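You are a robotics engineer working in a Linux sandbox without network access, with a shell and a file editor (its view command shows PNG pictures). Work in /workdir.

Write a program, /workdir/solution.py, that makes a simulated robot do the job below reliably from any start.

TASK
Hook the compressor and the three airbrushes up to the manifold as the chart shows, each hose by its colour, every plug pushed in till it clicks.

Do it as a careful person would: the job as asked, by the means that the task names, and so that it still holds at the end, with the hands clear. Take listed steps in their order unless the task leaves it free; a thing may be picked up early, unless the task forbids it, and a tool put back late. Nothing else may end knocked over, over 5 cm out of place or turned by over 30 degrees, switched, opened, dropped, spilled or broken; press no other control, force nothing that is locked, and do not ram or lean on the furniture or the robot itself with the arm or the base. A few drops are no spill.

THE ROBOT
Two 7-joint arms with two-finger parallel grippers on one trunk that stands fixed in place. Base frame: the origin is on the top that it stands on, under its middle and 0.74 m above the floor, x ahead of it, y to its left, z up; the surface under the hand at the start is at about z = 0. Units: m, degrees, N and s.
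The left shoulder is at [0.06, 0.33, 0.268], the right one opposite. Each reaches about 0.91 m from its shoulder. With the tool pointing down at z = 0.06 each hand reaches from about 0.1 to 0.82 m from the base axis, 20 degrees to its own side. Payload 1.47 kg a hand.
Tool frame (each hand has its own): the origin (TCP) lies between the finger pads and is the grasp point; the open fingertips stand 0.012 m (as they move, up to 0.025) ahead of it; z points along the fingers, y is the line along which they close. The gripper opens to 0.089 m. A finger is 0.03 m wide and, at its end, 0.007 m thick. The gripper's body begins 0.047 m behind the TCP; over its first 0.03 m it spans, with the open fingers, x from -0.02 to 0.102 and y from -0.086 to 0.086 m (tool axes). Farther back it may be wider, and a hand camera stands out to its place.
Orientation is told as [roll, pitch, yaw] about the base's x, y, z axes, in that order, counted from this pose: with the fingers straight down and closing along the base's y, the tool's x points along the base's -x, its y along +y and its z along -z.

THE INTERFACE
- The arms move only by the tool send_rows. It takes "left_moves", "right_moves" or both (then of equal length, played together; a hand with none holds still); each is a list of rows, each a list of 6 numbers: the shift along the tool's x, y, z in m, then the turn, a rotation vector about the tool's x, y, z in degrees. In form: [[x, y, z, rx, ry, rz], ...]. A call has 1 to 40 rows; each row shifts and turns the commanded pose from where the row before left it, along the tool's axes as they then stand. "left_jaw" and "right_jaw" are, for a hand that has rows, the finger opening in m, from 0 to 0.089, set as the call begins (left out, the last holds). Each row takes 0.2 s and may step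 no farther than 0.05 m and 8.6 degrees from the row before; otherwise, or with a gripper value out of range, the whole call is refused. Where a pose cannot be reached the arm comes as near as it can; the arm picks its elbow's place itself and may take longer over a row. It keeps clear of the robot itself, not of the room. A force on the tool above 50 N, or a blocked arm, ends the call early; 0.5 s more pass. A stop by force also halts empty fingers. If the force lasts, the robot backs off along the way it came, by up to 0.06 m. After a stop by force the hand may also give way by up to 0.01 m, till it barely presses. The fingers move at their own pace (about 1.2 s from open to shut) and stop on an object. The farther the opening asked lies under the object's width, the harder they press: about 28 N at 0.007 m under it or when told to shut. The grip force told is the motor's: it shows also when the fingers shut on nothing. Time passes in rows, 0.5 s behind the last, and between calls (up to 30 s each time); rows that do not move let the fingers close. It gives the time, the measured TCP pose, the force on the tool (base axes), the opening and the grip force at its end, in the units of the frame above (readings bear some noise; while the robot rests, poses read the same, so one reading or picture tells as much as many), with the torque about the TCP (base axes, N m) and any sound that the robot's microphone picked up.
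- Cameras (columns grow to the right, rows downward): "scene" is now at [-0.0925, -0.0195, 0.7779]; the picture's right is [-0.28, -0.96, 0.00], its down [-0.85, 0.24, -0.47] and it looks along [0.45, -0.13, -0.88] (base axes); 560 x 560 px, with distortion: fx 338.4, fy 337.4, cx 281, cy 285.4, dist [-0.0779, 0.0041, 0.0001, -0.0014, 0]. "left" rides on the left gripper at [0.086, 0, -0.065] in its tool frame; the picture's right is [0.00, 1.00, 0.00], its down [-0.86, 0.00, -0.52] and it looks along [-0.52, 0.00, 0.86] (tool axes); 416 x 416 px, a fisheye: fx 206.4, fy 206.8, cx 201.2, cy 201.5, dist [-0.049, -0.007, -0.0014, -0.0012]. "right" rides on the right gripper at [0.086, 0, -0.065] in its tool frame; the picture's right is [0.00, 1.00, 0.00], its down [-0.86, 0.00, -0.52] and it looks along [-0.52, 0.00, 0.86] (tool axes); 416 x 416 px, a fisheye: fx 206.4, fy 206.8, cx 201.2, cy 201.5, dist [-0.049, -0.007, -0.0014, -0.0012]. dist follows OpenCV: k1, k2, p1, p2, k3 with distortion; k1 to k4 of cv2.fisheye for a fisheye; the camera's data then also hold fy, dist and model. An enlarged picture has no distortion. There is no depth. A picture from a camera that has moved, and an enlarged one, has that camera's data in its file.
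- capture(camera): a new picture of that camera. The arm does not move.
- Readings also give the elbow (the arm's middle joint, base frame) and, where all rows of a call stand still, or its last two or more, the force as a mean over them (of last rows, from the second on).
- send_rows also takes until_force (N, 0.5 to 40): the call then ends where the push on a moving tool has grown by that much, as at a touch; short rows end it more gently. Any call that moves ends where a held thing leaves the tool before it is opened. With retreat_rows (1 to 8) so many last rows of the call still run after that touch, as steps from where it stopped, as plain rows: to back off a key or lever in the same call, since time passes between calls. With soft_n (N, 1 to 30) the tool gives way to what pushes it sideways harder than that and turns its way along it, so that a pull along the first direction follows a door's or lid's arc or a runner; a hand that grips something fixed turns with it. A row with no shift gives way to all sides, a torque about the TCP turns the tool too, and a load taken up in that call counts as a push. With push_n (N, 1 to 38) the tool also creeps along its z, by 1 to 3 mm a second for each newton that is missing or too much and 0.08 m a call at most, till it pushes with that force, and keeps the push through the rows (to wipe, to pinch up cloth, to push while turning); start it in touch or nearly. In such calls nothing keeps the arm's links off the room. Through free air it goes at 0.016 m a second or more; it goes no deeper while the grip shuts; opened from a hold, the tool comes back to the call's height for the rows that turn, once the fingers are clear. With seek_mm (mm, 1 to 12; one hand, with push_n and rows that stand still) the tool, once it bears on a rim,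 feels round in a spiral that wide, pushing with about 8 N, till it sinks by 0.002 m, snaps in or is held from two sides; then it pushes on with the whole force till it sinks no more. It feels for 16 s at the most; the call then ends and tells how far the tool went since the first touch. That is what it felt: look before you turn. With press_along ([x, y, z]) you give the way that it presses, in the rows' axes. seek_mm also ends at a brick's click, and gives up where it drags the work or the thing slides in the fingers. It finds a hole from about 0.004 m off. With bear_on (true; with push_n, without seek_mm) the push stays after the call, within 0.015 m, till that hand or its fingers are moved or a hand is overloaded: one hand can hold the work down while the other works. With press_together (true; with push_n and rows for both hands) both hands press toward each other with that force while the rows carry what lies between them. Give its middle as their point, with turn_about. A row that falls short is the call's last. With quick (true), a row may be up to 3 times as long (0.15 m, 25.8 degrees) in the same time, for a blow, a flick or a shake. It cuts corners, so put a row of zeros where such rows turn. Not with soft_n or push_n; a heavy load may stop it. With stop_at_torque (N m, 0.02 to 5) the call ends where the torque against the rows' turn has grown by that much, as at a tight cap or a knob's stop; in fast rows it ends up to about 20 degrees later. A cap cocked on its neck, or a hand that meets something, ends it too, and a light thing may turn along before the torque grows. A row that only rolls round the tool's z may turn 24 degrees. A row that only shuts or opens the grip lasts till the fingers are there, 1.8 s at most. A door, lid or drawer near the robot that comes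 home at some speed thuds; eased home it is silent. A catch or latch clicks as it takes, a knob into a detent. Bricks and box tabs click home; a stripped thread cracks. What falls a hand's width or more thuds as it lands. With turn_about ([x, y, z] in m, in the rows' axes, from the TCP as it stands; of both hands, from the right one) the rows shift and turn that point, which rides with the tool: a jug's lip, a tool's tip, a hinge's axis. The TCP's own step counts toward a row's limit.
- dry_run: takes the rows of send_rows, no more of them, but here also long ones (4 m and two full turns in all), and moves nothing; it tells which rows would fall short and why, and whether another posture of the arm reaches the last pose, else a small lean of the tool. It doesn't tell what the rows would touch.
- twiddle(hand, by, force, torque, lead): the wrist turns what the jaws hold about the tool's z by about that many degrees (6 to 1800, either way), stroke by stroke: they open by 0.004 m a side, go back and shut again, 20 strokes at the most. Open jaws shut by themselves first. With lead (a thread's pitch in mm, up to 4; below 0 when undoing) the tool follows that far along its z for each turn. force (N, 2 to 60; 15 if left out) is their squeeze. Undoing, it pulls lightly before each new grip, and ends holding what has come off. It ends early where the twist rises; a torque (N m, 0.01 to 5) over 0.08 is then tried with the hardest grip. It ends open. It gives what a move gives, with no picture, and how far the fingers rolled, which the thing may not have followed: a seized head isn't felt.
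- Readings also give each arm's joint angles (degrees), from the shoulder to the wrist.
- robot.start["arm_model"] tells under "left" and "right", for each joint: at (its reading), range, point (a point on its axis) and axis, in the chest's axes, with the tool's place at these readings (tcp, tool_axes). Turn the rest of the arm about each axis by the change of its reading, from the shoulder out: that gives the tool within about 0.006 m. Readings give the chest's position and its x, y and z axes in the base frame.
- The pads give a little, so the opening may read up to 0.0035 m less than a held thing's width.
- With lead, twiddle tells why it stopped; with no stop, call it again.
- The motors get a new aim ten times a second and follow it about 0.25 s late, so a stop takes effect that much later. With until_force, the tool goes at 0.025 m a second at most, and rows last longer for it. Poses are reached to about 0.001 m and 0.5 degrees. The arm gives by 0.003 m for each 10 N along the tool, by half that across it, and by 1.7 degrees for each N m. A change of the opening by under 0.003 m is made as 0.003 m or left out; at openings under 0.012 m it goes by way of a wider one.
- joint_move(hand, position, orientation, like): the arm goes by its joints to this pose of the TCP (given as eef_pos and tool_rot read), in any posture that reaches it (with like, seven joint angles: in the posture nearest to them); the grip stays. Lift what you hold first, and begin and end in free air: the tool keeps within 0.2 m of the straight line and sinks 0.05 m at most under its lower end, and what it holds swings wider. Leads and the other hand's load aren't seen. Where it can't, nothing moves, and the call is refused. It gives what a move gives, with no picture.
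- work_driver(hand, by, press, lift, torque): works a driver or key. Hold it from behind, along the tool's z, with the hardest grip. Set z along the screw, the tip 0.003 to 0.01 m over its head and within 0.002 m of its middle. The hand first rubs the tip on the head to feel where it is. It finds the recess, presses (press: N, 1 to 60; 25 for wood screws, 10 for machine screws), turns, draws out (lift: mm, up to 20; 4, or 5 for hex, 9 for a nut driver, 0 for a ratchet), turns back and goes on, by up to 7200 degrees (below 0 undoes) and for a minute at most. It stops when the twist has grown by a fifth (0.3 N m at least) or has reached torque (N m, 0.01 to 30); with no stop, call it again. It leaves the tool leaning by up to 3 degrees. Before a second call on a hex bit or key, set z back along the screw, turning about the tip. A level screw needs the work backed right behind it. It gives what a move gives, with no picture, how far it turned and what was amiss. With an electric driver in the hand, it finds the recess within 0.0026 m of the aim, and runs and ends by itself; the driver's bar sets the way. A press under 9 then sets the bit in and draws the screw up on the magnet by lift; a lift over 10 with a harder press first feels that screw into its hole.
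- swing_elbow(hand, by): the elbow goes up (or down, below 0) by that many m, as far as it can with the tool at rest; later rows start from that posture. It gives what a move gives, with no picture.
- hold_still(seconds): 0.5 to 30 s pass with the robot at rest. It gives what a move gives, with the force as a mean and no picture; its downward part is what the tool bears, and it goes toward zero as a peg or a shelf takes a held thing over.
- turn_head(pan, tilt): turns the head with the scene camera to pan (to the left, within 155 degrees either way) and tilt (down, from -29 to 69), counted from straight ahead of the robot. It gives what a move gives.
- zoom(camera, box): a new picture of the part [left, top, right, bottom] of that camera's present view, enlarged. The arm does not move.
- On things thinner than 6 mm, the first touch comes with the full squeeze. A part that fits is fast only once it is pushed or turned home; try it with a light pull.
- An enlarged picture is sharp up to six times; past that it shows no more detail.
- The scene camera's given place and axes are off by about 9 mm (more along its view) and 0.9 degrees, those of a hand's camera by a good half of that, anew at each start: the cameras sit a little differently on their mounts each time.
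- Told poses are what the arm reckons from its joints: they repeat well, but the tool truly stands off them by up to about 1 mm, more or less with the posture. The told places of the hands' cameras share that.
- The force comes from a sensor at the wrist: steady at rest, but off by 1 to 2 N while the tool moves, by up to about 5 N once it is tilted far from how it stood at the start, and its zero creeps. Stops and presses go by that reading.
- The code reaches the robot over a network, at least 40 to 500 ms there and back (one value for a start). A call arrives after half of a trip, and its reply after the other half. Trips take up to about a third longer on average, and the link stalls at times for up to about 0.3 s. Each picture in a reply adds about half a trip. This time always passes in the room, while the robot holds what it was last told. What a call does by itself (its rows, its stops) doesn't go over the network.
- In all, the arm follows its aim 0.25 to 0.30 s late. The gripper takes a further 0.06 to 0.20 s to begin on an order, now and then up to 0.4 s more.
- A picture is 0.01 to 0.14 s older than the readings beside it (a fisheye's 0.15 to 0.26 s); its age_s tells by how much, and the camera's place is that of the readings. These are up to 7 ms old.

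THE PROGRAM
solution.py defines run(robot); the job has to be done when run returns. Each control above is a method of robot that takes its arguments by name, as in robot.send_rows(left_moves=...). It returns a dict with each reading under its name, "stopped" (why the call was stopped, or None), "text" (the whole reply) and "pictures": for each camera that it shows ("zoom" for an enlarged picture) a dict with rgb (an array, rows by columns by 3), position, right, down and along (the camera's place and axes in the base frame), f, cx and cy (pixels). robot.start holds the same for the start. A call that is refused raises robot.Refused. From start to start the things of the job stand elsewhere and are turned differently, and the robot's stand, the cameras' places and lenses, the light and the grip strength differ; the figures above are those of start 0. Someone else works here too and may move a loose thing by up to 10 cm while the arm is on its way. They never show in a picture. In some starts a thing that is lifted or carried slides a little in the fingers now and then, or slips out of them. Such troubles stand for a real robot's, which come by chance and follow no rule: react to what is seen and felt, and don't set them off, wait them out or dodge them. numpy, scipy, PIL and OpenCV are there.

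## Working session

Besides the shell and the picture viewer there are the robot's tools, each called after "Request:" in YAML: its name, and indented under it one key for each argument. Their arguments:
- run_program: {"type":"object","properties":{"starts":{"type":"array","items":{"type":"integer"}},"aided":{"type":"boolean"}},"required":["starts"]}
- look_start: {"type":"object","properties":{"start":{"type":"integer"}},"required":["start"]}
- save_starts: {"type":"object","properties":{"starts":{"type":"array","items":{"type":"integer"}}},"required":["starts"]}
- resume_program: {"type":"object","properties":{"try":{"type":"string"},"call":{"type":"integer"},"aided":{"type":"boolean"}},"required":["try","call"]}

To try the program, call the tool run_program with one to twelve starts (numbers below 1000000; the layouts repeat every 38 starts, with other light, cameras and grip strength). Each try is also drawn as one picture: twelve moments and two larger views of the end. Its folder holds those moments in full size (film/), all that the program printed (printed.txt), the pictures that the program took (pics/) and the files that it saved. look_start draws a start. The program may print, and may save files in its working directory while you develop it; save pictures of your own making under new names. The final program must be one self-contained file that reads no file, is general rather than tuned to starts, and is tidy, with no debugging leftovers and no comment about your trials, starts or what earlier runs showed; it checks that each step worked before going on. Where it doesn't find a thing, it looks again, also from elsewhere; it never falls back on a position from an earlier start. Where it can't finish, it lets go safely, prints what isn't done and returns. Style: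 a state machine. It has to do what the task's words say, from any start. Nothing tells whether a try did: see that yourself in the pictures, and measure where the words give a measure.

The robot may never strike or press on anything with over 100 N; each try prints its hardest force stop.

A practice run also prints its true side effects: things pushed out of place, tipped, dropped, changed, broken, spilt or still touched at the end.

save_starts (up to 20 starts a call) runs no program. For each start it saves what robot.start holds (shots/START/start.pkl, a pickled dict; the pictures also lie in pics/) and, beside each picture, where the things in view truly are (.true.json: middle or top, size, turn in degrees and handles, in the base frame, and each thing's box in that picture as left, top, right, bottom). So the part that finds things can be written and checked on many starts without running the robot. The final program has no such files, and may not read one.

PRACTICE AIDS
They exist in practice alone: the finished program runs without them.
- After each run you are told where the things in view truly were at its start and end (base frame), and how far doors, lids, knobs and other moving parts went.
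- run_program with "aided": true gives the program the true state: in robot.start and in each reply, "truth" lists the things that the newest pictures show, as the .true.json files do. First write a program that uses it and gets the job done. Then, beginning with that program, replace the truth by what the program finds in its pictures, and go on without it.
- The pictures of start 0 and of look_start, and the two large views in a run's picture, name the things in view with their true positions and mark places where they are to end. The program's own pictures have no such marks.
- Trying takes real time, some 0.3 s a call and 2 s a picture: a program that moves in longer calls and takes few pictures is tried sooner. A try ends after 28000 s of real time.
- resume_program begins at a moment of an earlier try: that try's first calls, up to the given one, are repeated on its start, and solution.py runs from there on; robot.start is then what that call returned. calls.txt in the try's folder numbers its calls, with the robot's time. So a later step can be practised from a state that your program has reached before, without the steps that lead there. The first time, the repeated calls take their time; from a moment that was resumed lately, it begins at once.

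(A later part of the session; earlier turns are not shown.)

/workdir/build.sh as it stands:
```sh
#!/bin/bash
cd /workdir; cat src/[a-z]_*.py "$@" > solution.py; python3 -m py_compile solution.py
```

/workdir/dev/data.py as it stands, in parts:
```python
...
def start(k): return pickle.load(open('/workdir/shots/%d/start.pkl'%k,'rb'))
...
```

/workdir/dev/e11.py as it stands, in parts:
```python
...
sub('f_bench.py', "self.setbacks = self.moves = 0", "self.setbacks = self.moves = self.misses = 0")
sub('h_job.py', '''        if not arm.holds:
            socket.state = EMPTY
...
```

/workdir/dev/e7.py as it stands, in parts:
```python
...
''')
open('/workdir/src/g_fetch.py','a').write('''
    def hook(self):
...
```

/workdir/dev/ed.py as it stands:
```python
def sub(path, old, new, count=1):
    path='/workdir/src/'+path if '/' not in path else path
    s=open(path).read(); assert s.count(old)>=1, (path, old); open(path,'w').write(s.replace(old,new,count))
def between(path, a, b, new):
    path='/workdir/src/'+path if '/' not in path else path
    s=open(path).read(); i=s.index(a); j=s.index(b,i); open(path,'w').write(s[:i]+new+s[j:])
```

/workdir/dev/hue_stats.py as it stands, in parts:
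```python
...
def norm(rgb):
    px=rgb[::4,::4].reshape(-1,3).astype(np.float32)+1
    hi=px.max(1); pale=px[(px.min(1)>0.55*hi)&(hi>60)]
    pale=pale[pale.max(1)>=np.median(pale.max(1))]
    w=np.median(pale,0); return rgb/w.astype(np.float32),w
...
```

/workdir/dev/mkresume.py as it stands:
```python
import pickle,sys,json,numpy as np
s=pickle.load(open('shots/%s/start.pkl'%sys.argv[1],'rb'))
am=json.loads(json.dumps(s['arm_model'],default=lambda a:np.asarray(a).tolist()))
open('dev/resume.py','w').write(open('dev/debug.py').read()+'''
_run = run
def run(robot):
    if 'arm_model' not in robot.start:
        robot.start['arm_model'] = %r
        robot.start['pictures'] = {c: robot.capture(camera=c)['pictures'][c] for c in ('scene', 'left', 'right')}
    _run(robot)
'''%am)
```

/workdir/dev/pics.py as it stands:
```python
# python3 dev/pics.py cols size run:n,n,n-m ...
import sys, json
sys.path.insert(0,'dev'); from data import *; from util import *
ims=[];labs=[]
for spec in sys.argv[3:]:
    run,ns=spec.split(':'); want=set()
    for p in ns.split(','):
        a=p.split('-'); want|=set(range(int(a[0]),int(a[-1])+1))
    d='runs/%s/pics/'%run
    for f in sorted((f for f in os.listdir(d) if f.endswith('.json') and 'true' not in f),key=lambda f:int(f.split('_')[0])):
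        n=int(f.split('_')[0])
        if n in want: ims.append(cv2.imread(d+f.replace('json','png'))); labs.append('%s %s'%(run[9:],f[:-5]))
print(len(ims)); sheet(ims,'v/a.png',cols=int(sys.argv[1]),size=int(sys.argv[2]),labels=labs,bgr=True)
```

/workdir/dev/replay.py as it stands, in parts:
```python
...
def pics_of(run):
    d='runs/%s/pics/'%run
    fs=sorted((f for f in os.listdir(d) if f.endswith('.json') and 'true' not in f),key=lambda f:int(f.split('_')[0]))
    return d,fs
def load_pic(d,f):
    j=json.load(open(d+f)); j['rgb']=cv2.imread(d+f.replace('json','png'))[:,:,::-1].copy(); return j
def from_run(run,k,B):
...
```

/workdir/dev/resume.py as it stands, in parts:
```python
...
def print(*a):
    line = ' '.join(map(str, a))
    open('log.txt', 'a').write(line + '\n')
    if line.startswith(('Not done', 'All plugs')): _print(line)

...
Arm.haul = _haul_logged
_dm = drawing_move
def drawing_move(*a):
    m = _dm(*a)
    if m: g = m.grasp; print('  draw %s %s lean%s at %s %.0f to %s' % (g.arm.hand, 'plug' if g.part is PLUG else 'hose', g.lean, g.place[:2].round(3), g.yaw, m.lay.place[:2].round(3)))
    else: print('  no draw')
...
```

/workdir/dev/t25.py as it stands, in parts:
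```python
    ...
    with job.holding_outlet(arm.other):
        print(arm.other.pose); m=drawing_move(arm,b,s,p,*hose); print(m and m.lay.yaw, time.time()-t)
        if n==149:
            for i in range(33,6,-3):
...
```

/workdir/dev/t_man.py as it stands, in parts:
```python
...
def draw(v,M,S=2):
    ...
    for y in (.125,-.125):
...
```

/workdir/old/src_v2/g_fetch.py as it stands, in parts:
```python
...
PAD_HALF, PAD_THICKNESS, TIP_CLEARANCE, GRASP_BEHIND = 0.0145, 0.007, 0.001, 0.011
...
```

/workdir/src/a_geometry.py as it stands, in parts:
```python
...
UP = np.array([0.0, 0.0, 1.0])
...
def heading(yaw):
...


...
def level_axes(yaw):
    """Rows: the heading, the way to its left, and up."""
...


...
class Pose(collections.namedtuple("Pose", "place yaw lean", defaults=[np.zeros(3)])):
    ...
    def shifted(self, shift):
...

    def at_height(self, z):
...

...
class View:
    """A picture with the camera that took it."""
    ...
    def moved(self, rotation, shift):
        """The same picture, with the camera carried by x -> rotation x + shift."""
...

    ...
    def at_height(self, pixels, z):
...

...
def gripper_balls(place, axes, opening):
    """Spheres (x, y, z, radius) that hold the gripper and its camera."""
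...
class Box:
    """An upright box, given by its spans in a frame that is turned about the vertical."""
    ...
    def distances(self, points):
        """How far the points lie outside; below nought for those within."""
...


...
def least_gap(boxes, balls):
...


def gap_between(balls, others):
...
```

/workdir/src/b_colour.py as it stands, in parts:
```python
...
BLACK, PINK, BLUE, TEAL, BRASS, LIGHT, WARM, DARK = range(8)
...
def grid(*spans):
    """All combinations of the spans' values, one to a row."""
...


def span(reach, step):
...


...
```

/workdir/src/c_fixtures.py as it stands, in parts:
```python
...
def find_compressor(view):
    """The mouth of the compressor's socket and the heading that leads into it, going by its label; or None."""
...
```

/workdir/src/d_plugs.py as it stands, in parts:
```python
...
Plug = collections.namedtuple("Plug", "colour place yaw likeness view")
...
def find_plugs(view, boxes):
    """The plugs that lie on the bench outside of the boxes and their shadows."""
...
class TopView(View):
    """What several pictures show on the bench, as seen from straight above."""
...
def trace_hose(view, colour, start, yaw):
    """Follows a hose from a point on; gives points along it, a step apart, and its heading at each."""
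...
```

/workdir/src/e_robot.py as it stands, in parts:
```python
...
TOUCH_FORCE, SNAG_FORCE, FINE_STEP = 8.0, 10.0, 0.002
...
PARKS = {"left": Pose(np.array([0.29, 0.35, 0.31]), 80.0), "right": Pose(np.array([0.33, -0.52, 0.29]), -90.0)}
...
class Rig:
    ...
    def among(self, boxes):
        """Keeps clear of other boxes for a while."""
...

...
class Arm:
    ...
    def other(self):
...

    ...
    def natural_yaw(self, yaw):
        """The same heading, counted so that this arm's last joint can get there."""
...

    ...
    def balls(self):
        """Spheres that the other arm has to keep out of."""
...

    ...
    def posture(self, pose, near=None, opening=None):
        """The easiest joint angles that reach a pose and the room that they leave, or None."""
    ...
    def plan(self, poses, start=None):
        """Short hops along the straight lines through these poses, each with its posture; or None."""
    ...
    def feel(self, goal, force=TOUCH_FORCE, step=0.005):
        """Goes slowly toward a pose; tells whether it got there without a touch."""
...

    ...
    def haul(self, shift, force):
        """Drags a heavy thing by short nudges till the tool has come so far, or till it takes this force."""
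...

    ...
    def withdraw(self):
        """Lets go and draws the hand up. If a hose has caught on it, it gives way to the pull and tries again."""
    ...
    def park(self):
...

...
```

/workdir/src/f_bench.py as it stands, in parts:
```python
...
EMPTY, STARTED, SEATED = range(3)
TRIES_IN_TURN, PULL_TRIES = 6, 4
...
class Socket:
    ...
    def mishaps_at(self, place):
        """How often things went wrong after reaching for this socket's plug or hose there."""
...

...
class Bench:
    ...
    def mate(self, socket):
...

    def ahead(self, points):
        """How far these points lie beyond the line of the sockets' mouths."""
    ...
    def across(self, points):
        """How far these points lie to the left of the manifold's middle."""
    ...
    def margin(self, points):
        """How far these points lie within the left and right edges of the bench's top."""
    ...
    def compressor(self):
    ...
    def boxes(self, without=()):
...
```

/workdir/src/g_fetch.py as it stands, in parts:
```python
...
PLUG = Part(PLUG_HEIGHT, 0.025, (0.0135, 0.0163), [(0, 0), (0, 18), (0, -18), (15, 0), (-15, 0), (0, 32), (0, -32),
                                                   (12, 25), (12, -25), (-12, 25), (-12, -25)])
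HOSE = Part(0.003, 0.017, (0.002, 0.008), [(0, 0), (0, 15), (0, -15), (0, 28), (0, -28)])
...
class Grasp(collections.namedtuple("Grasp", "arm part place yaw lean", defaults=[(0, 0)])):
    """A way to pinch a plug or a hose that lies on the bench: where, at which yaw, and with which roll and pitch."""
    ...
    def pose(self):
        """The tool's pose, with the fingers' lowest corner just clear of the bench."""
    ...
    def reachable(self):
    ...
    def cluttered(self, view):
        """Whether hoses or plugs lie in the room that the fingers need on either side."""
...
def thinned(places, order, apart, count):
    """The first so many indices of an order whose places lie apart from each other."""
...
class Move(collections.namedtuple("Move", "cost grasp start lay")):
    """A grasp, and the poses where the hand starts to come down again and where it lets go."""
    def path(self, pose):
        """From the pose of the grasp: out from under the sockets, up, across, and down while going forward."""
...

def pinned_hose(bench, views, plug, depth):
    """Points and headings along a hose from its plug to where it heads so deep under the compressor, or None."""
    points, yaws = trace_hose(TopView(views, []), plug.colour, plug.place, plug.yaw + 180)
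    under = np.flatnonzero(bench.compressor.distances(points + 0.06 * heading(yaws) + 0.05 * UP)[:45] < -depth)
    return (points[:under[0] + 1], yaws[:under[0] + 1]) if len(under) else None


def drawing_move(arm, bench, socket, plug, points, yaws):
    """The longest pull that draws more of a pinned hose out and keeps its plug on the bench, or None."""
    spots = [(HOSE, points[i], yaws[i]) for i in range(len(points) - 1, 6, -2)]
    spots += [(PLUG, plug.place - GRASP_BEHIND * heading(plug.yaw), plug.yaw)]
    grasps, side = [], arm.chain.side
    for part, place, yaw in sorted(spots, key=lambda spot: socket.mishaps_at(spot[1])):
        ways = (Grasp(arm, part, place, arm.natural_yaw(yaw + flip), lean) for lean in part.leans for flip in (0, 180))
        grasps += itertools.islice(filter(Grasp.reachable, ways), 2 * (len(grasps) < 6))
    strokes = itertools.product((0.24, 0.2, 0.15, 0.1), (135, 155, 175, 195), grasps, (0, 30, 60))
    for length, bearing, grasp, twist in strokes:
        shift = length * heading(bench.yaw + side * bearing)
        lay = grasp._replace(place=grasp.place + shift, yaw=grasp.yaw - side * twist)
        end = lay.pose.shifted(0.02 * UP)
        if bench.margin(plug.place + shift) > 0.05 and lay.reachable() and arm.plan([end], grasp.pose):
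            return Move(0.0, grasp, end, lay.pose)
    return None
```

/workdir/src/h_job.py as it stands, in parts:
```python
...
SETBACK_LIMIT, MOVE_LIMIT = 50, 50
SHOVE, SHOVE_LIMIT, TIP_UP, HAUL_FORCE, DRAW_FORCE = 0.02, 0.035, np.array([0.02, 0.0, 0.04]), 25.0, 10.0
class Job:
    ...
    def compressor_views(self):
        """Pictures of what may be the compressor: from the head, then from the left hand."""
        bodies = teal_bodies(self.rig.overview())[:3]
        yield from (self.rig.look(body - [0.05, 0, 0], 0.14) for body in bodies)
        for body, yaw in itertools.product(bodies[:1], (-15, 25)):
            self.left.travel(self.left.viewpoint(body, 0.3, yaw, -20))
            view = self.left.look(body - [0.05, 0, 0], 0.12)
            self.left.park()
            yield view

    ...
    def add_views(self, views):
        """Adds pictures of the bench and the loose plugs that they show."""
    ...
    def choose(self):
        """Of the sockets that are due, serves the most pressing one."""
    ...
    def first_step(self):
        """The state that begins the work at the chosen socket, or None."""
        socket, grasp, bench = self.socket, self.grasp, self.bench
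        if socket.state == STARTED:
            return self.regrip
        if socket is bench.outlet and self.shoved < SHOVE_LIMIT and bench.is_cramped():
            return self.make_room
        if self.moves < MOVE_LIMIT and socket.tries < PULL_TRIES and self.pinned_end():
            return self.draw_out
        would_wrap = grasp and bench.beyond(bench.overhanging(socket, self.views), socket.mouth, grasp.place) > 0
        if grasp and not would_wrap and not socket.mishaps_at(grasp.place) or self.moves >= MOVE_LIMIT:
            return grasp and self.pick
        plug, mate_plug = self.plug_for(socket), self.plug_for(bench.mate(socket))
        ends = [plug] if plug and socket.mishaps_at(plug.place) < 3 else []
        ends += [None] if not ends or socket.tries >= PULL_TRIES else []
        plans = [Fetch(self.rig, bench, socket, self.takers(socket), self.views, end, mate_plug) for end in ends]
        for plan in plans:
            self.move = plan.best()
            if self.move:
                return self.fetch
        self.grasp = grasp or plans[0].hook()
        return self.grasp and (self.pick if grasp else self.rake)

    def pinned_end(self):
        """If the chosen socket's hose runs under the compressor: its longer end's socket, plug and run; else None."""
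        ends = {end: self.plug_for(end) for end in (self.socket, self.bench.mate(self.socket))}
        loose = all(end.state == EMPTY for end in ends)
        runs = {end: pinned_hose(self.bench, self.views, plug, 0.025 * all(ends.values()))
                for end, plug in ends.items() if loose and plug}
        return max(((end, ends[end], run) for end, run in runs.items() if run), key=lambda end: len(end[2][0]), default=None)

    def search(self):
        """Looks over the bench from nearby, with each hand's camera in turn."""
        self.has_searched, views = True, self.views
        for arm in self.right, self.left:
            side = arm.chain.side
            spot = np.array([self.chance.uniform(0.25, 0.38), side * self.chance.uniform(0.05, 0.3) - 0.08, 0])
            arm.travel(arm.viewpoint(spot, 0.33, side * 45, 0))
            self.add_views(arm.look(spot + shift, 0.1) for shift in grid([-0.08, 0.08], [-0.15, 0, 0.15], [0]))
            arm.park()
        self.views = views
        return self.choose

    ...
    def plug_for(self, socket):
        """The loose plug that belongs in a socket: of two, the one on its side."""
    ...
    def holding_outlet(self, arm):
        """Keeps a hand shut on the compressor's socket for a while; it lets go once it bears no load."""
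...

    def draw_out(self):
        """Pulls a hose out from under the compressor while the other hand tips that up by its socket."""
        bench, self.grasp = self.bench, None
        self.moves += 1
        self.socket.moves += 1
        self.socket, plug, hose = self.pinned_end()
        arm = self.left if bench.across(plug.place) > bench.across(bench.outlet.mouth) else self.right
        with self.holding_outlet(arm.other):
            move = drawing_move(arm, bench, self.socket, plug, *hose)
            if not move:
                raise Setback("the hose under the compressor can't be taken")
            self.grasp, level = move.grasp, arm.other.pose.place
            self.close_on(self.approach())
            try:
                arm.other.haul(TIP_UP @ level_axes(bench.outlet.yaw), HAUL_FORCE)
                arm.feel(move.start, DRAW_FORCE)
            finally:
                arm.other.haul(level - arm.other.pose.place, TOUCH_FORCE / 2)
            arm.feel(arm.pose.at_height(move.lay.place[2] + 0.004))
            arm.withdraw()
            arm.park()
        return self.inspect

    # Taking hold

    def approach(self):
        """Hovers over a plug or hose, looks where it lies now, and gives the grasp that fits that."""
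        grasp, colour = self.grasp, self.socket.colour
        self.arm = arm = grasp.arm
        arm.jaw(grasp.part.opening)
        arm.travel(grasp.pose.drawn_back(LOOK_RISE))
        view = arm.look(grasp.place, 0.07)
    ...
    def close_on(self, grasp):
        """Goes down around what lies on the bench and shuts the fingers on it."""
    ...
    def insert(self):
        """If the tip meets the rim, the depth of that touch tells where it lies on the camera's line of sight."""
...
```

```bash
cd /workdir && cat > /tmp/e6.py <<'E'
import sys; sys.path.insert(0,'dev')
from ed import *
s=open('src/g_fetch.py').read()
s=s[:s.index('def drawing_move')]+'''def drawing_move(arm, bench, socket, plug, points, yaws):
    """The pull that draws the most of a pinned hose out while its plug stays on the bench, or None."""
    spots = [(HOSE, points[i], yaws[i]) for i in range(len(points) - 1, 6, -2)]
    spots += [(PLUG, plug.place - GRASP_BEHIND * heading(plug.yaw), plug.yaw)]
    pin, shifts = points[-1] + 0.1 * heading(yaws[-1]), grid(span(0.3, 0.015), span(0.3, 0.015), [0.0])
    for part, place, yaw in sorted(spots, key=lambda spot: socket.mishaps_at(spot[1])):
        ways = (Grasp(arm, part, place, arm.natural_yaw(yaw + flip), lean) for lean in part.leans for flip in (0, 180))
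        grasp, places = next(filter(Grasp.reachable, ways), None), place + shifts
        gains = np.linalg.norm(places - pin, axis=1) - math.dist(place, pin)
        gains -= 0.5 * np.maximum(0.04 - bench.margin(plug.place + shifts), 0)
        usable = np.flatnonzero((gains > 0.04) & (bench.margin(places) > 0.02) & (bench.ahead(places) < -0.05)
                                & (bench.margin(plug.place + shifts) > -0.04))
        for j in thinned(places, usable[np.argsort(-gains[usable])], 0.02, 200) if grasp else []:
            for twist in arm.chain.side * np.array([0, -30, -60]):
                lay = grasp._replace(place=places[j], yaw=grasp.yaw + twist)
                if lay.reachable() and arm.plan([lay.pose.shifted(0.02 * UP)], grasp.pose):
                    return Move(-gains[j], grasp, lay.pose.shifted(0.02 * UP), lay.pose)
    return None
'''
open('src/g_fetch.py','w').write(s)
sub('h_job.py','itertools.product(bodies[:1], (-15, 25))','itertools.product(bodies[:1], (0, 25))')
E
python3 /tmp/e6.py; ./build.sh dev/resume.py; sed -i 's/print(m and m.lay.yaw, /print(m and (m.lay.yaw, m.cost), /; s/if n==149/if n==0/' dev/t25.py; python3 dev/t25.py
```

```text
draw_out manifold IN
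compressor [0.465 0.219 0.007] 1
Pose(place=array([0.404, 0.127, 0.061]), yaw=np.float64(-27.999938551370406), lean=array([ 0., -0.,  0.]))
  draw left plug lean(0, -18) at [0.466 0.208] 271 to [0.208 0.417]
(np.float64(211.19240173988385), np.float64(-0.29791508482462997)) 0.7594127655029297
draw_out manifold IN
compressor [0.288 0.381 0.007] 34
Pose(place=array([0.405, 0.127, 0.061]), yaw=np.float64(-27.97968750908226), lean=array([ 0., -0.,  0.]))
  draw left hose lean(0, -15) at [0.332 0.219] 295 to [0.272 0.323]
(np.float64(235.00652971681785), np.float64(-0.08546306404992123)) 5.040760517120361
draw_out manifold IN
manifold IN [0.408 0.069 0.008] 1
Pose(place=array([0.415, 0.176, 0.061]), yaw=np.float64(-44.49974030222575), lean=array([ 10.699, -10.514,   0.   ]))
  no draw
None 0.5649831295013428
-15 [0.368 0.14  0.234] True; 0 [0.364 0.11  0.234] True; 25 [0.375 0.061 0.234] True; 
-15 [0.508 0.13  0.234] True; 0 [0.504 0.1   0.234] True; 25 [0.515 0.051 0.234] True; 
-15 [0.438 0.28  0.234] False; 0 [0.434 0.25  0.234] True; 25 [0.445 0.201 0.234] True; 
```

Request:
resume_program:
  try: "047_start25"
  call: 225

```text
start 25: the program crashed; ended at 352 s after 0 calls; force stops 0; side effects: none; picture: runs/048_start25/film.png
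truly, at the start (base frame, m): black hose plug middle [0.465, 0.223, 0.007], turned 3.0 degrees; black hose plug middle [0.491, -0.221, 0.007], turned -2.0 degrees; pink airbrush hose middle [0.322, -0.187, 0.006]; pink hose plug middle [0.324, 0.107, 0.007], turned -8.0 degrees; pink hose plug middle [0.397, -0.469, 0.007], turned 27.0 degrees; blue airbrush hose middle [0.301, -0.274, 0.004]; blue hose plug middle [0.284, 0.023, 0.007], turned 6.0 degrees; blue hose plug middle [0.301, -0.572, 0.007], turned 0.0 degrees; teal airbrush hose middle [0.268, -0.318, 0.003]; teal hose plug middle [0.268, 0.025, 0.007], turned 2.0 degrees; teal hose plug middle [0.264, -0.661, 0.007], turned -1.0 degrees; teal airbrush middle [0.468, -0.49, 0.103], turned -90.0 degrees; blue airbrush middle [0.468, -0.405, 0.103], turned -90.0 degrees; pink airbrush middle [0.468, -0.32, 0.103], turned -90.0 degrees; hook-up chart middle [0.627, -0.265, 0.188], turned -86.0 degrees; bench compressor middle [0.488, 0.084, 0.061], turned -118.0 degrees
truly, at the end (base frame, m): black airbrush hose middle [0.346, 0.266, 0.004]; black hose plug middle [0.233, 0.457, 0.007], turned 25.0 degrees; black hose plug middle [0.404, 0.073, 0.011], turned 126.0 degrees; pink airbrush hose middle [0.322, -0.187, 0.006]; pink hose plug middle [0.324, 0.107, 0.007], turned -8.0 degrees; pink hose plug middle [0.397, -0.469, 0.007], turned 27.0 degrees; blue airbrush hose middle [0.301, -0.274, 0.004]; blue hose plug middle [0.284, 0.023, 0.007], turned 6.0 degrees; blue hose plug middle [0.301, -0.572, 0.007], turned 0.0 degrees; teal airbrush hose middle [0.268, -0.318, 0.003]; teal hose plug middle [0.268, 0.025, 0.007], turned 2.0 degrees; teal hose plug middle [0.264, -0.661, 0.007], turned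 -1.0 degrees; teal airbrush middle [0.468, -0.49, 0.103], turned -90.0 degrees; blue airbrush middle [0.468, -0.405, 0.103], turned -90.0 degrees; pink airbrush middle [0.468, -0.32, 0.103], turned -90.0 degrees; bench compressor middle [0.483, 0.114, 0.061], turned -136.0 degrees
Traceback (most recent call last):
  File "solution.py", line 2109, in run
    _run(robot)
    ~~~~^^^^^^^
  File "solution.py", line 2052, in run
    Job(robot).run()
    ~~~^^^^^^^
  File "solution.py", line 1455, in __init__
    self.rig = Rig(robot)
               ~~~^^^^^^^
  File "solution.py", line 737, in __init__
    self.arms = {hand: Arm(self, hand) for hand in HANDS}
                       ~~~^^^^^^^^^^^^
  File "solution.py", line 789, in __init__
    self.camera = View(rig.readings["pictures"][hand])
                       ~~~~~~~~~~~~~~~~~~~~~~~~^^^^^^
KeyError: 'left'
```

Request:
run_program:
  starts: [25]

```text
start 25: the program ran to its end; ended at 2738 s after 2143 calls; force stops 0; side effects: none; picture: runs/049_start25/film.png
truly, at the start (base frame, m): black hose plug middle [0.465, 0.223, 0.007], turned 3.0 degrees; black hose plug middle [0.491, -0.221, 0.007], turned -2.0 degrees; pink airbrush hose middle [0.322, -0.187, 0.006]; pink hose plug middle [0.324, 0.107, 0.007], turned -8.0 degrees; pink hose plug middle [0.397, -0.469, 0.007], turned 27.0 degrees; blue airbrush hose middle [0.301, -0.274, 0.004]; blue hose plug middle [0.284, 0.023, 0.007], turned 6.0 degrees; blue hose plug middle [0.301, -0.572, 0.007], turned 0.0 degrees; teal airbrush hose middle [0.268, -0.318, 0.003]; teal hose plug middle [0.268, 0.025, 0.007], turned 2.0 degrees; teal hose plug middle [0.264, -0.661, 0.007], turned -1.0 degrees; teal airbrush middle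 [0.468, -0.49, 0.103], turned -90.0 degrees; blue airbrush middle [0.468, -0.405, 0.103], turned -90.0 degrees; pink airbrush middle [0.468, -0.32, 0.103], turned -90.0 degrees; hook-up chart middle [0.627, -0.265, 0.188], turned -86.0 degrees; bench compressor middle [0.488, 0.084, 0.061], turned -118.0 degrees
truly, at the end (base frame, m): black hose plug middle [0.465, 0.223, 0.007], turned 3.0 degrees; black hose plug middle [0.491, -0.221, 0.007], turned -2.0 degrees; pink airbrush hose middle [0.268, -0.226, 0.035]; pink hose plug middle [0.414, -0.135, 0.055], turned -89.0 degrees; pink hose plug middle [0.414, -0.32, 0.093], turned 93.0 degrees; blue airbrush hose middle [0.272, -0.292, 0.04]; blue hose plug middle [0.414, -0.195, 0.055], turned 89.0 degrees; blue hose plug middle [0.414, -0.405, 0.093], turned 91.0 degrees; teal airbrush hose middle [0.269, -0.288, 0.039]; teal hose plug middle [0.414, -0.075, 0.055], turned -88.0 degrees; teal hose plug middle [0.414, -0.49, 0.093], turned 92.0 degrees; teal airbrush middle [0.468, -0.49, 0.103], turned -90.0 degrees; blue airbrush middle [0.468, -0.405, 0.103], turned -90.0 degrees; pink airbrush middle [0.468, -0.32, 0.103], turned -90.0 degrees; hook-up chart middle [0.627, -0.265, 0.188], turned -86.0 degrees; bench compressor middle [0.487, 0.082, 0.061], turned -117.0 degrees
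Not done: the plug at manifold IN, the plug at compressor
```

```bash
cd /workdir && grep -v "^    push" runs/049_start25/log.txt | cut -c1-330 | head -60; sed -n 55,110p runs/049_start25/calls.txt | tr '\n' ';'; ls runs/049_start25/pics | grep png | sort -n | sed -n 28,60p | tr '\n' ' '
```

```text
  draw left plug lean(0, -18) at [0.461 0.207] 272 to [0.219 0.415]
draw_out: there is no room for the fingers
  draw left plug lean(0, -18) at [0.461 0.207] 272 to [0.219 0.4  ]
draw_out: there is no room for the fingers
  draw left plug lean(0, -18) at [0.461 0.207] 272 to [0.219 0.4  ]
draw_out: there is no room for the fingers
  draw left plug lean(0, -18) at [0.461 0.207] 272 to [0.219 0.415]
draw_out: there is no room for the fingers
  no move for manifold IN [ 0.493 -0.227] -90
  no move for manifold IN unseen
  fetch port 3 [0.283 0.022] 95: right hose lean(0, 0) at [ 0.292 -0.049] -85 to [ 0.217 -0.064] -80 h0.10 c0.11 over0 t381
fetch: there is no room for the fingers
  no move for manifold IN [ 0.493 -0.23 ] -99
  no move for manifold IN unseen
  fetch port 3 [0.283 0.022] 95: right hose lean(0, 0) at [ 0.292 -0.049] -85 to [ 0.217 -0.094] -79 h0.10 c0.26 over0 t421
fetch: there is no room for the fingers
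  no move for manifold IN [ 0.493 -0.226] -91
  no move for manifold IN unseen
  fetch port 3 [0.283 0.022] 95: right hose lean(0, 0) at [ 0.298 -0.302] -86 to [ 0.343 -0.527] -118 h0.10 c0.45 over0 t461
  no move for manifold IN [ 0.493 -0.227] -91
  no move for manifold IN unseen
  fetch port 3 [ 0.301 -0.212] 109: right hose lean(0, -15) at [ 0.361 -0.497] -93 to [ 0.301 -0.558] -95 h0.10 c0.45 over0 t523
  no move for manifold IN [ 0.494 -0.227] -91
  no move for manifold IN unseen
port 3: the blue plug is in
  no move for manifold IN [ 0.494 -0.225] -90
  no move for manifold IN unseen
port 2: the pink plug is in
  no move for manifold IN [ 0.494 -0.226] -90
  no move for manifold IN unseen
port 1: the teal plug is in
  no move for manifold IN [ 0.494 -0.226] -90
  no move for manifold IN unseen
  no move for compressor unseen
  fetch pink airbrush [ 0.422 -0.494] -35: right hose lean(0, 0) at [ 0.376 -0.463] -36 to [ 0.331 -0.508] -79 h0.10 c0.13 over0 t847
  no move for manifold IN [ 0.493 -0.227] -92
  no move for manifold IN unseen
  no move for compressor unseen
pink airbrush: the pink plug is in
  no move for manifold IN [ 0.494 -0.226] -90
  no move for manifold IN unseen
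  no move for compressor unseen
  no move for blue airbrush [ 0.285 -0.653] -73
  no move for manifold IN [ 0.494 -0.226] -91
  no move for manifold IN unseen
  no move for compressor unseen
  no move for blue airbrush [ 0.229 -0.46 ] -70
teal airbrush: the teal plug is in
  no move for manifold IN [ 0.493 -0.227] -91
  no move for manifold IN unseen
  no move for compressor unseen
  fetch blue airbrush [ 0.233 -0.462] -56: right plug lean(-15, 0) at [ 0.227 -0.453] -56 to [ 0.218 -0.557] -86 h0.11 c0.13 over0 t1115
  no move for manifold IN [ 0.493 -0.227] -91
  no move for manifold IN unseen
  no move for compressor unseen
blue airbrush: the blue plug is in
  no move for manifold IN [ 0.493 -0.227] -91
  no move for manifold IN unseen
  no move for compressor unseen
  no move for manifold IN [ 0.493 -0.227] -91
55 56.6 s zoom;56 59.5 s send_rows;57 61.3 s joint_move;58 63.6 s joint_move;59 65.0 s joint_move;60 66.7 s joint_move;61 72.7 s send_rows;62 74.7 s send_rows;63 76.3 s send_rows;64 78.1 s send_rows;65 80.2 s joint_move;66 82.1 s joint_move;67 84.0 s joint_move;68 85.8 s joint_move;69 89.8 s send_rows;70 90.1 s zoom;71 92.0 s send_rows;72 95.2 s send_rows;73 102.5 s send_rows;74 103.5 s send_rows;75 106.8 s send_rows;76 112.0 s send_rows;77 113.2 s send_rows;78 116.2 s send_rows;79 119.2 s send_rows;80 121.2 s joint_move;81 123.1 s joint_move;82 125.0 s joint_move;83 127.0 s joint_move;84 128.8 s joint_move;85 131.0 s joint_move;86 132.5 s joint_move;87 134.1 s joint_move;88 134.3 s capture;89 134.7 s zoom;90 135.3 s zoom;91 135.7 s zoom;92 136.0 s zoom;93 136.8 s zoom;94 137.2 s zoom;95 137.5 s zoom;96 137.9 s zoom;97 138.3 s zoom;98 138.6 s zoom;99 142.2 s send_rows;100 144.1 s joint_move;101 146.5 s joint_move;102 147.9 s joint_move;103 149.6 s joint_move;104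 155.6 s send_rows;105 156.8 s send_rows;106 158.4 s send_rows;107 160.1 s send_rows;108 162.2 s joint_move;109 164.1 s joint_move;110 165.9 s joint_move;061_zoom.png 062_zoom.png 063_zoom.png 084_zoom.png 108_scene.png 109_zoom.png 110_zoom.png 111_zoom.png 112_zoom.png 113_zoom.png 114_zoom.png 115_zoom.png 116_zoom.png 117_zoom.png 118_zoom.png 136_zoom.png 158_scene.png 159_zoom.png 160_zoom.png 161_zoom.png 162_zoom.png 163_zoom.png 164_zoom.png 165_zoom.png 166_zoom.png 167_zoom.png 168_zoom.png 185_zoom.png 209_scene.png 210_zoom.png 211_zoom.png 212_zoom.png 213_zoom.png 
```

```bash
cd /workdir && cat > dev/t25b.py <<'E'
exec(open('dev/replay.py').read())
np.set_printoptions(precision=4)
job=from_run('049_start25',25,(.468,-.405)); b=job.bench; d,fs=pics_of('049_start25')
job.right.thing=.018
with job.holding_outlet(job.right):
  print(job.right.pose)
  for n in ('084','136'):
    v=View(load_pic(d,n+'_zoom.json'))
    for p in find_plugs(v,job.rig.boxes):
        g=Grasp(job.left,PLUG,p.place-GRASP_BEHIND*heading(p.yaw),job.left.natural_yaw(p.yaw+180),(0,-18))
        hand=gripper_balls(g.pose.place,g.pose.axes,.025)
        print(n,p.place,p.yaw,p.likeness,g.cluttered(v),job.left.posture(g.pose),least_gap(job.rig.boxes,hand),gap_between(hand,job.right.balls()))
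E
python3 dev/t25b.py; python3 dev/pics.py 3 450 049_start25:84,136 047_start25:73
```

```text
Pose(place=array([0.4041, 0.1275, 0.0614]), yaw=np.float64(-27.99993903317184), lean=array([ 0., -0.,  0.]))
084 [0.4667 0.2222 0.0075] 75.94155761274624 0.44949406385421753 True (array([-20.259 ,  16.3965,  30.467 , 137.9292,  19.2207,  30.7867,  68.4275]), 0.015768777310335033) 0.023322523412298405 0.03367820037558321
136 [0.4706 0.2225 0.0075] 107.25039006768854 0.5389295220375061 True (array([-32.11  ,  16.8641,  43.2956, 144.1249,  16.9907,  15.9477, 100.3077]), 0.014839963151909344) 0.018488324830896703 0.021739090048113925
3
```

View /workdir/v/a.png

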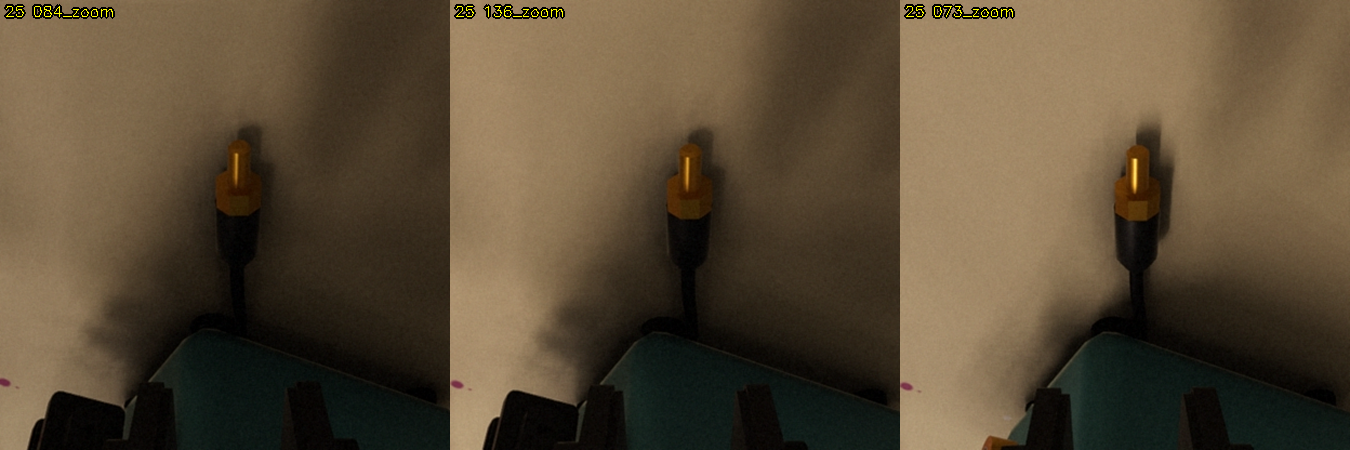

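```bash
cd /workdir && cat > /tmp/e7.py <<'E'
import sys; sys.path.insert(0,'dev')
from ed import *
s=open('src/g_fetch.py').read()
s=s[:s.index('def pinned_hose')]+'''class Draw:
    """Plans how to pull a hose that runs under the compressor out by one of its ends."""

    def __init__(self, rig, bench, socket, views, plug, depth):
        """The hose counts as pinned where it heads for a point so deep under the compressor."""
        self.rig, self.bench, self.socket, self.plug = rig, bench, socket, plug
        self.arm = rig.arms["left" if bench.across(plug.place) > bench.across(bench.outlet.mouth) else "right"]
        self.points, self.yaws = trace_hose(TopView(views, []), plug.colour, plug.place, plug.yaw + 180)
        under = bench.compressor.distances(self.points + 0.06 * heading(self.yaws) + 0.05 * UP)[:45] < -depth
        self.is_pinned, self.entry = under.any(), under.argmax()

    def best(self):
        """A move from as near the compressor as leaves the other hand room at its socket, or None."""
        arm, plug, outlet = self.arm, self.plug, self.bench.outlet
        spots = [(HOSE, self.points[i], self.yaws[i]) for i in range(self.entry, 6, -2)]
        spots += [(PLUG, plug.place - GRASP_BEHIND * heading(plug.yaw), plug.yaw)]
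        holder = Box(outlet.mouth, outlet.yaw, (-0.11, 0.02), (-0.05, 0.05), (0.05, 0.4))
        with self.rig.among(self.rig.boxes + [holder]):
            for part, place, yaw in sorted(spots, key=lambda spot: self.socket.mishaps_at(spot[1])):
                grasps = (Grasp(arm, part, place, arm.natural_yaw(yaw + flip), lean)
                          for lean in part.leans for flip in (0, 180))
                grasp = next(filter(Grasp.reachable, grasps), None)
                move = grasp and self.move_for(grasp)
                if move:
                    return move
        return None

    def move_for(self, grasp):
        """The pull from a grasp that draws the most hose out while its plug stays on the bench, or None."""
        bench, shifts = self.bench, grid(span(0.3, 0.015), span(0.3, 0.015), [0.0])
        pin = self.points[self.entry] + 0.1 * heading(self.yaws[self.entry])
        places, margins = grasp.place + shifts, bench.margin(self.plug.place + shifts)
        costs = math.dist(grasp.place, pin) - np.linalg.norm(places - pin, axis=1) + np.maximum(0.04 - margins, 0) / 2
        usable = (costs < -0.04) & (margins > -0.04) & (bench.margin(places) > 0.02) & (bench.ahead(places) < -0.05)
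        order = thinned(places, np.flatnonzero(usable)[np.argsort(costs[usable])], 0.02, 200)
        for j, twist in itertools.product(order, (0, 30, 60)):
            lay = grasp._replace(place=places[j], yaw=grasp.yaw - self.arm.chain.side * twist)
            move = Move(costs[j], grasp, lay.pose.shifted(0.02 * UP), lay.pose)
            if lay.reachable() and self.arm.plan([move.start], grasp.pose):
                return move
        return None
'''
open('src/g_fetch.py','w').write(s)
sub('h_job.py','''        if self.moves < MOVE_LIMIT and socket.tries < PULL_TRIES and self.pinned_end():
            return self.draw_out
''','''        for draw in self.draws() if self.moves < MOVE_LIMIT else []:
            self.move = draw.best()
            if self.move:
                self.socket = draw.socket
                return self.draw_out
''')
between('h_job.py','    def pinned_end','    def search(self):','''    def draws(self):
        """If the chosen socket's loose hose runs under the compressor: a plan for each end, the longer one first."""
        plugs = {end: self.plug_for(end) for end in (self.socket, self.bench.mate(self.socket))}
        if any(end.state != EMPTY for end in plugs):
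            return []
        plans = [Draw(self.rig, self.bench, end, self.views, plug, 0.025 * all(plugs.values()))
                 for end, plug in plugs.items() if plug and end.tries < TRIES_IN_TURN]
        return sorted((plan for plan in plans if plan.is_pinned), key=lambda plan: -plan.entry)

''')
between('h_job.py','    def draw_out(self):','    # Taking hold','''    def draw_out(self):
        """Pulls a hose out from under the compressor while the other hand tips that up by its socket."""
        self.moves += 1
        self.grasp = self.move.grasp
        self.close_on(self.approach())
        arm, holder = self.arm, self.arm.other
        with self.holding_outlet(holder):
            level = holder.pose.place
            try:
                holder.haul(TIP_UP @ level_axes(self.bench.outlet.yaw), HAUL_FORCE)
                arm.feel(self.move.start, DRAW_FORCE)
            finally:
                holder.haul(level - holder.pose.place, TOUCH_FORCE / 2)
        holder.park()
        arm.feel(arm.pose.at_height(self.move.lay.place[2] + 0.004))
        arm.withdraw()
        self.socket.moves += 1
        return self.inspect

''')
sub('dev/debug.py','''_dm = drawing_move
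def drawing_move(*a):
    m = _dm(*a)
''','''_dm = Draw.best
def _dm_logged(*a):
    m = _dm(*a)
''')
open('dev/debug.py','a').write('Draw.best = _dm_logged\n')
sub('dev/mkresume.py',"robot.start['pictures'] = {c: robot.capture(camera=c)['pictures'][c] for c in ('scene', 'left', 'right')}","pics = {c: robot.capture(camera=c)['pictures'][c] for c in ('scene', 'left', 'right')}\n        robot.start['pictures'] = pics")
sub('dev/mkresume.py',"if 'arm_model' not in robot.start:","if 'left' not in robot.start.get('pictures', {}):")
E
python3 /tmp/e7.py; python3 dev/mkresume.py 25; ./build.sh dev/resume.py; cat > dev/t25.py <<'E'
exec(open('dev/replay.py').read())
np.set_printoptions(precision=3)
job=from_run('047_start25',25,(.468,-.405)); b=job.bench; d,fs=pics_of('047_start25')
V=lambda n: View(load_pic(d,'%03d_zoom.json'%n)).moved(*job.rig.correction)
for n in (54,149,210):
    b.outlet.mouth,b.outlet.yaw=find_compressor(V(n)); job.rig.boxes=b.boxes()
    for h in job.rig.arms: put(job.rig,h,PARKS[h])
    job.views,job.plugs=[],[]; job.add_views([V(n+i) for i in (1,2,3)])
    if n==210: job.plugs.append(Plug(BLACK,np.array([.245,.44,.0075]),118.,.8,job.views[0]))
    t=time.time(); st=job.choose(); print(st.__name__, job.socket.name,time.time()-t)
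    if st.__name__!='draw_out': continue
    arm=job.move.grasp.arm; print(job.move.cost,job.move.lay.yaw)
    put(job.rig,arm.hand,job.move.grasp.pose,arm.posture(job.move.grasp.pose)[0],.01)
    arm.other.thing=.018
    with job.holding_outlet(arm.other):
        print(arm.other.pose, gap_between(arm.balls(),arm.other.balls()))
E
python3 dev/t25.py
```

```text
  draw left plug lean(-15, 0) at [0.466 0.208] 271 to [0.262 0.404]
draw_out compressor 1.3050408363342285
-0.2652454810075094 271.19240173988385
Pose(place=array([0.403, 0.126, 0.061]), yaw=np.float64(-27.999938551370406), lean=array([13.244, -7.042,  0.   ])) 0.032320136002016775
  draw left hose lean(0, -15) at [0.326 0.234] 287 to [0.265 0.338]
draw_out compressor 3.659574270248413
-0.08548416700581603 227.00652971681785
Pose(place=array([0.405, 0.127, 0.061]), yaw=np.float64(-27.97968750908226), lean=array([ 0., -0.,  0.])) 0.03185063802359506
  no draw
  fetch manifold IN [0.408 0.069] -108: left hose lean(0, 0) at [0.363 0.247] 125 to [0.153 0.112] 76 h0.10 c0.31 over0 t0
fetch manifold IN 7.505569934844971
```

```bash
cd /workdir && cat > /tmp/e8.py <<'E'
import sys; sys.path.insert(0,'dev')
from ed import *
sub('g_fetch.py','''    def __init__(self, rig, bench, socket, views, plug, depth):
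        """The hose counts as pinned where it heads for a point so deep under the compressor."""
''','''    def __init__(self, rig, bench, socket, views, plug):
''')
sub('g_fetch.py','[:45] < -depth','[:45] < -0.005')
between('h_job.py','        plugs = {end: self.plug_for(end) for end in (self.socket','        return sorted((plan for plan','''        ends = self.socket, self.bench.mate(self.socket)
        plans = [Draw(self.rig, self.bench, end, self.views, self.plug_for(end)) for end in ends
                 if ends[0].state == ends[1].state == EMPTY and end.tries < TRIES_IN_TURN and self.plug_for(end)]
''')
E
python3 /tmp/e8.py; ./build.sh dev/resume.py; python3 dev/t25.py
```

```text
  draw left plug lean(-15, 0) at [0.466 0.208] 271 to [0.262 0.404]
draw_out compressor 1.167846918106079
-0.2706478566980306 271.19240173988385
Pose(place=array([0.403, 0.126, 0.061]), yaw=np.float64(-27.999938551370406), lean=array([13.244, -7.042,  0.   ])) 0.032320136002016775
  draw left hose lean(0, -15) at [0.326 0.234] 287 to [0.265 0.338]
draw_out compressor 3.7988696098327637
-0.08548416700581603 227.00652971681785
Pose(place=array([0.405, 0.127, 0.061]), yaw=np.float64(-27.97968750908226), lean=array([ 0., -0.,  0.])) 0.03185063802359506
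  no draw
  no draw
  fetch manifold IN [0.408 0.069] -108: left hose lean(0, 0) at [0.363 0.247] 125 to [0.153 0.112] 76 h0.10 c0.31 over0 t0
fetch manifold IN 19.073389053344727
```

Request:
run_program:
  starts: [25]

```text
start 25: the program ran to its end; ended at 1355 s after 750 calls; force stops 0; side effects: none; picture: runs/050_start25/film.png
truly, at the start (base frame, m): black hose plug middle [0.465, 0.223, 0.007], turned 3.0 degrees; black hose plug middle [0.491, -0.221, 0.007], turned -2.0 degrees; pink airbrush hose middle [0.322, -0.187, 0.006]; pink hose plug middle [0.324, 0.107, 0.007], turned -8.0 degrees; pink hose plug middle [0.397, -0.469, 0.007], turned 27.0 degrees; blue airbrush hose middle [0.301, -0.274, 0.004]; blue hose plug middle [0.284, 0.023, 0.007], turned 6.0 degrees; blue hose plug middle [0.301, -0.572, 0.007], turned 0.0 degrees; teal airbrush hose middle [0.268, -0.318, 0.003]; teal hose plug middle [0.268, 0.025, 0.007], turned 2.0 degrees; teal hose plug middle [0.264, -0.661, 0.007], turned -1.0 degrees; teal airbrush middle [0.468, -0.49, 0.103], turned -90.0 degrees; blue airbrush middle [0.468, -0.405, 0.103], turned -90.0 degrees; pink airbrush middle [0.468, -0.32, 0.103], turned -90.0 degrees; hook-up chart middle [0.627, -0.265, 0.188], turned -86.0 degrees; bench compressor middle [0.488, 0.084, 0.061], turned -118.0 degrees
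truly, at the end (base frame, m): black airbrush hose middle [0.302, 0.086, 0.039]; black hose plug middle [0.396, 0.161, 0.055], turned -126.0 degrees; black hose plug middle [0.414, -0.015, 0.055], turned 92.0 degrees; pink airbrush hose middle [0.27, -0.228, 0.038]; pink hose plug middle [0.414, -0.135, 0.055], turned -90.0 degrees; pink hose plug middle [0.413, -0.32, 0.093], turned -90.0 degrees; blue airbrush hose middle [0.273, -0.307, 0.039]; blue hose plug middle [0.414, -0.195, 0.055], turned 92.0 degrees; blue hose plug middle [0.414, -0.405, 0.093], turned -87.0 degrees; teal airbrush hose middle [0.268, -0.282, 0.043]; teal hose plug middle [0.414, -0.075, 0.055], turned -88.0 degrees; teal hose plug middle [0.414, -0.49, 0.093], turned 92.0 degrees; teal airbrush middle [0.468, -0.49, 0.103], turned -90.0 degrees; blue airbrush middle [0.468, -0.405, 0.103], turned -90.0 degrees; pink airbrush middle [0.468, -0.32, 0.103], turned -90.0 degrees; hook-up chart middle [0.627, -0.265, 0.188], turned -86.0 degrees
All plugs have clicked in.
```

```bash
cd /workdir && grep -v "^    push" runs/050_start25/log.txt | cut -c1-520 | head -60; python3 - <<'E'
import os
d='runs/050_start25/pics/'
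fs=sorted((f for f in os.listdir(d) if f.endswith('.png')),key=lambda f:int(f.split('_')[0]))
sc=[int(f.split('_')[0]) for f in fs if 'scene' in f][2:]
print(sc)
os.system('python3 dev/pics.py 4 400 050_start25:'+','.join('%d,%d'%(s+1,s+2) for s in sc[1:7]))
E
```

```text
  draw left plug lean(-15, 0) at [0.461 0.208] 272 to [0.257 0.418]
    haul right 0.0183 [-1 -1  0]/[ 0  3 -3] [-1 -1  0]/[  1   7 -10] [-1 -4  1]/[ -2   3 -10] [-1 -5  4]/[ -3   3 -10] [ 0 -6  8]/[-4  3 -9] [ 1 -6 12]/[ -5   2 -10] [ 3 -7 16]/[-6  2 -9] [ 4 -8 19]/[-7  1 -8] [ 6 -8 23]/[-7  3 -8] [ 7 -9 27]/[-7  2 -7] [  9 -10  31]/[-7  1 -7] [ 11 -11  34]/[-7  2 -7] [ 12 -11  38]/[-6  2 -7] [ 14 -13  42]/[-7  2 -6]
    haul right 0.0187 [-1  1 -3]/[-6  2 -6] [-3  2 -7]/[-7  1 -6] [ -5   4 -11]/[-7  1 -7] [ -6   5 -14]/[-6  2 -8] [ -8   5 -18]/[-7  2 -7] [ -9   7 -22]/[-8  2 -7] [ -9   8 -25]/[-7  2 -7] [ -8   9 -25]/[-6  1 -3] [-10  10 -30]/[-5  1 -3] [-11  11 -33]/[-4  2 -2] [-11  11 -33]/[-5  0  1] [-11  13 -36]/[-3  1  2] [-11  14 -36]/[-4 -1  7]
  no draw
  fetch manifold IN unseen: right hose lean(0, 0) at [0.391 0.139] -40 to [0.196 0.154] -101 h0.10 c0.78 over0 t188
fetch: the fingers don't get down to the bench
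  no draw
  fetch manifold IN unseen: left hose lean(0, 0) at [0.367 0.16 ] 313 to [0.217 0.145] 264 h0.10 c0.25 over0 t243
manifold IN: the black plug is in
  no move for port 3 [0.284 0.024] 92
  fetch port 2 [0.322 0.104] 79: right hose lean(0, 0) at [ 0.352 -0.371] -71 to [ 0.352 -0.446] -8 h0.10 c0.69 over1 t405
  fetch port 3 [0.284 0.024] 95: right hose lean(0, 0) at [ 0.305 -0.126] -84 to [ 0.335 -0.291] -95 h0.10 c0.25 over1 t470
  fetch port 2 [ 0.361 -0.158] 42: right hose lean(0, 0) at [ 0.296 -0.218] -137 to [ 0.236 -0.158] -70 h0.10 c0.17 over0 t527
port 3: the blue plug is in
port 2: the pink plug is in
  fetch port 1 [0.263 0.024] 94: right hose lean(0, 0) at [ 0.268 -0.032] -89 to [ 0.238 -0.107] -86 h0.10 c0.09 over2 t762
port 1: the teal plug is in
  fetch compressor [0.221 0.294] 88: left hose lean(0, -15) at [0.227 0.222] 98 to [0.317 0.208] 83 h0.10 c0.11 over0 t903
compressor: the black plug is in
pink airbrush: the pink plug is in
blue airbrush: the blue plug is in
teal airbrush: the teal plug is in
All plugs have clicked in.
12
[53, 145, 178, 220, 279, 312, 339, 373, 428, 481, 514, 566, 590, 630, 674, 717, 760, 799]
```

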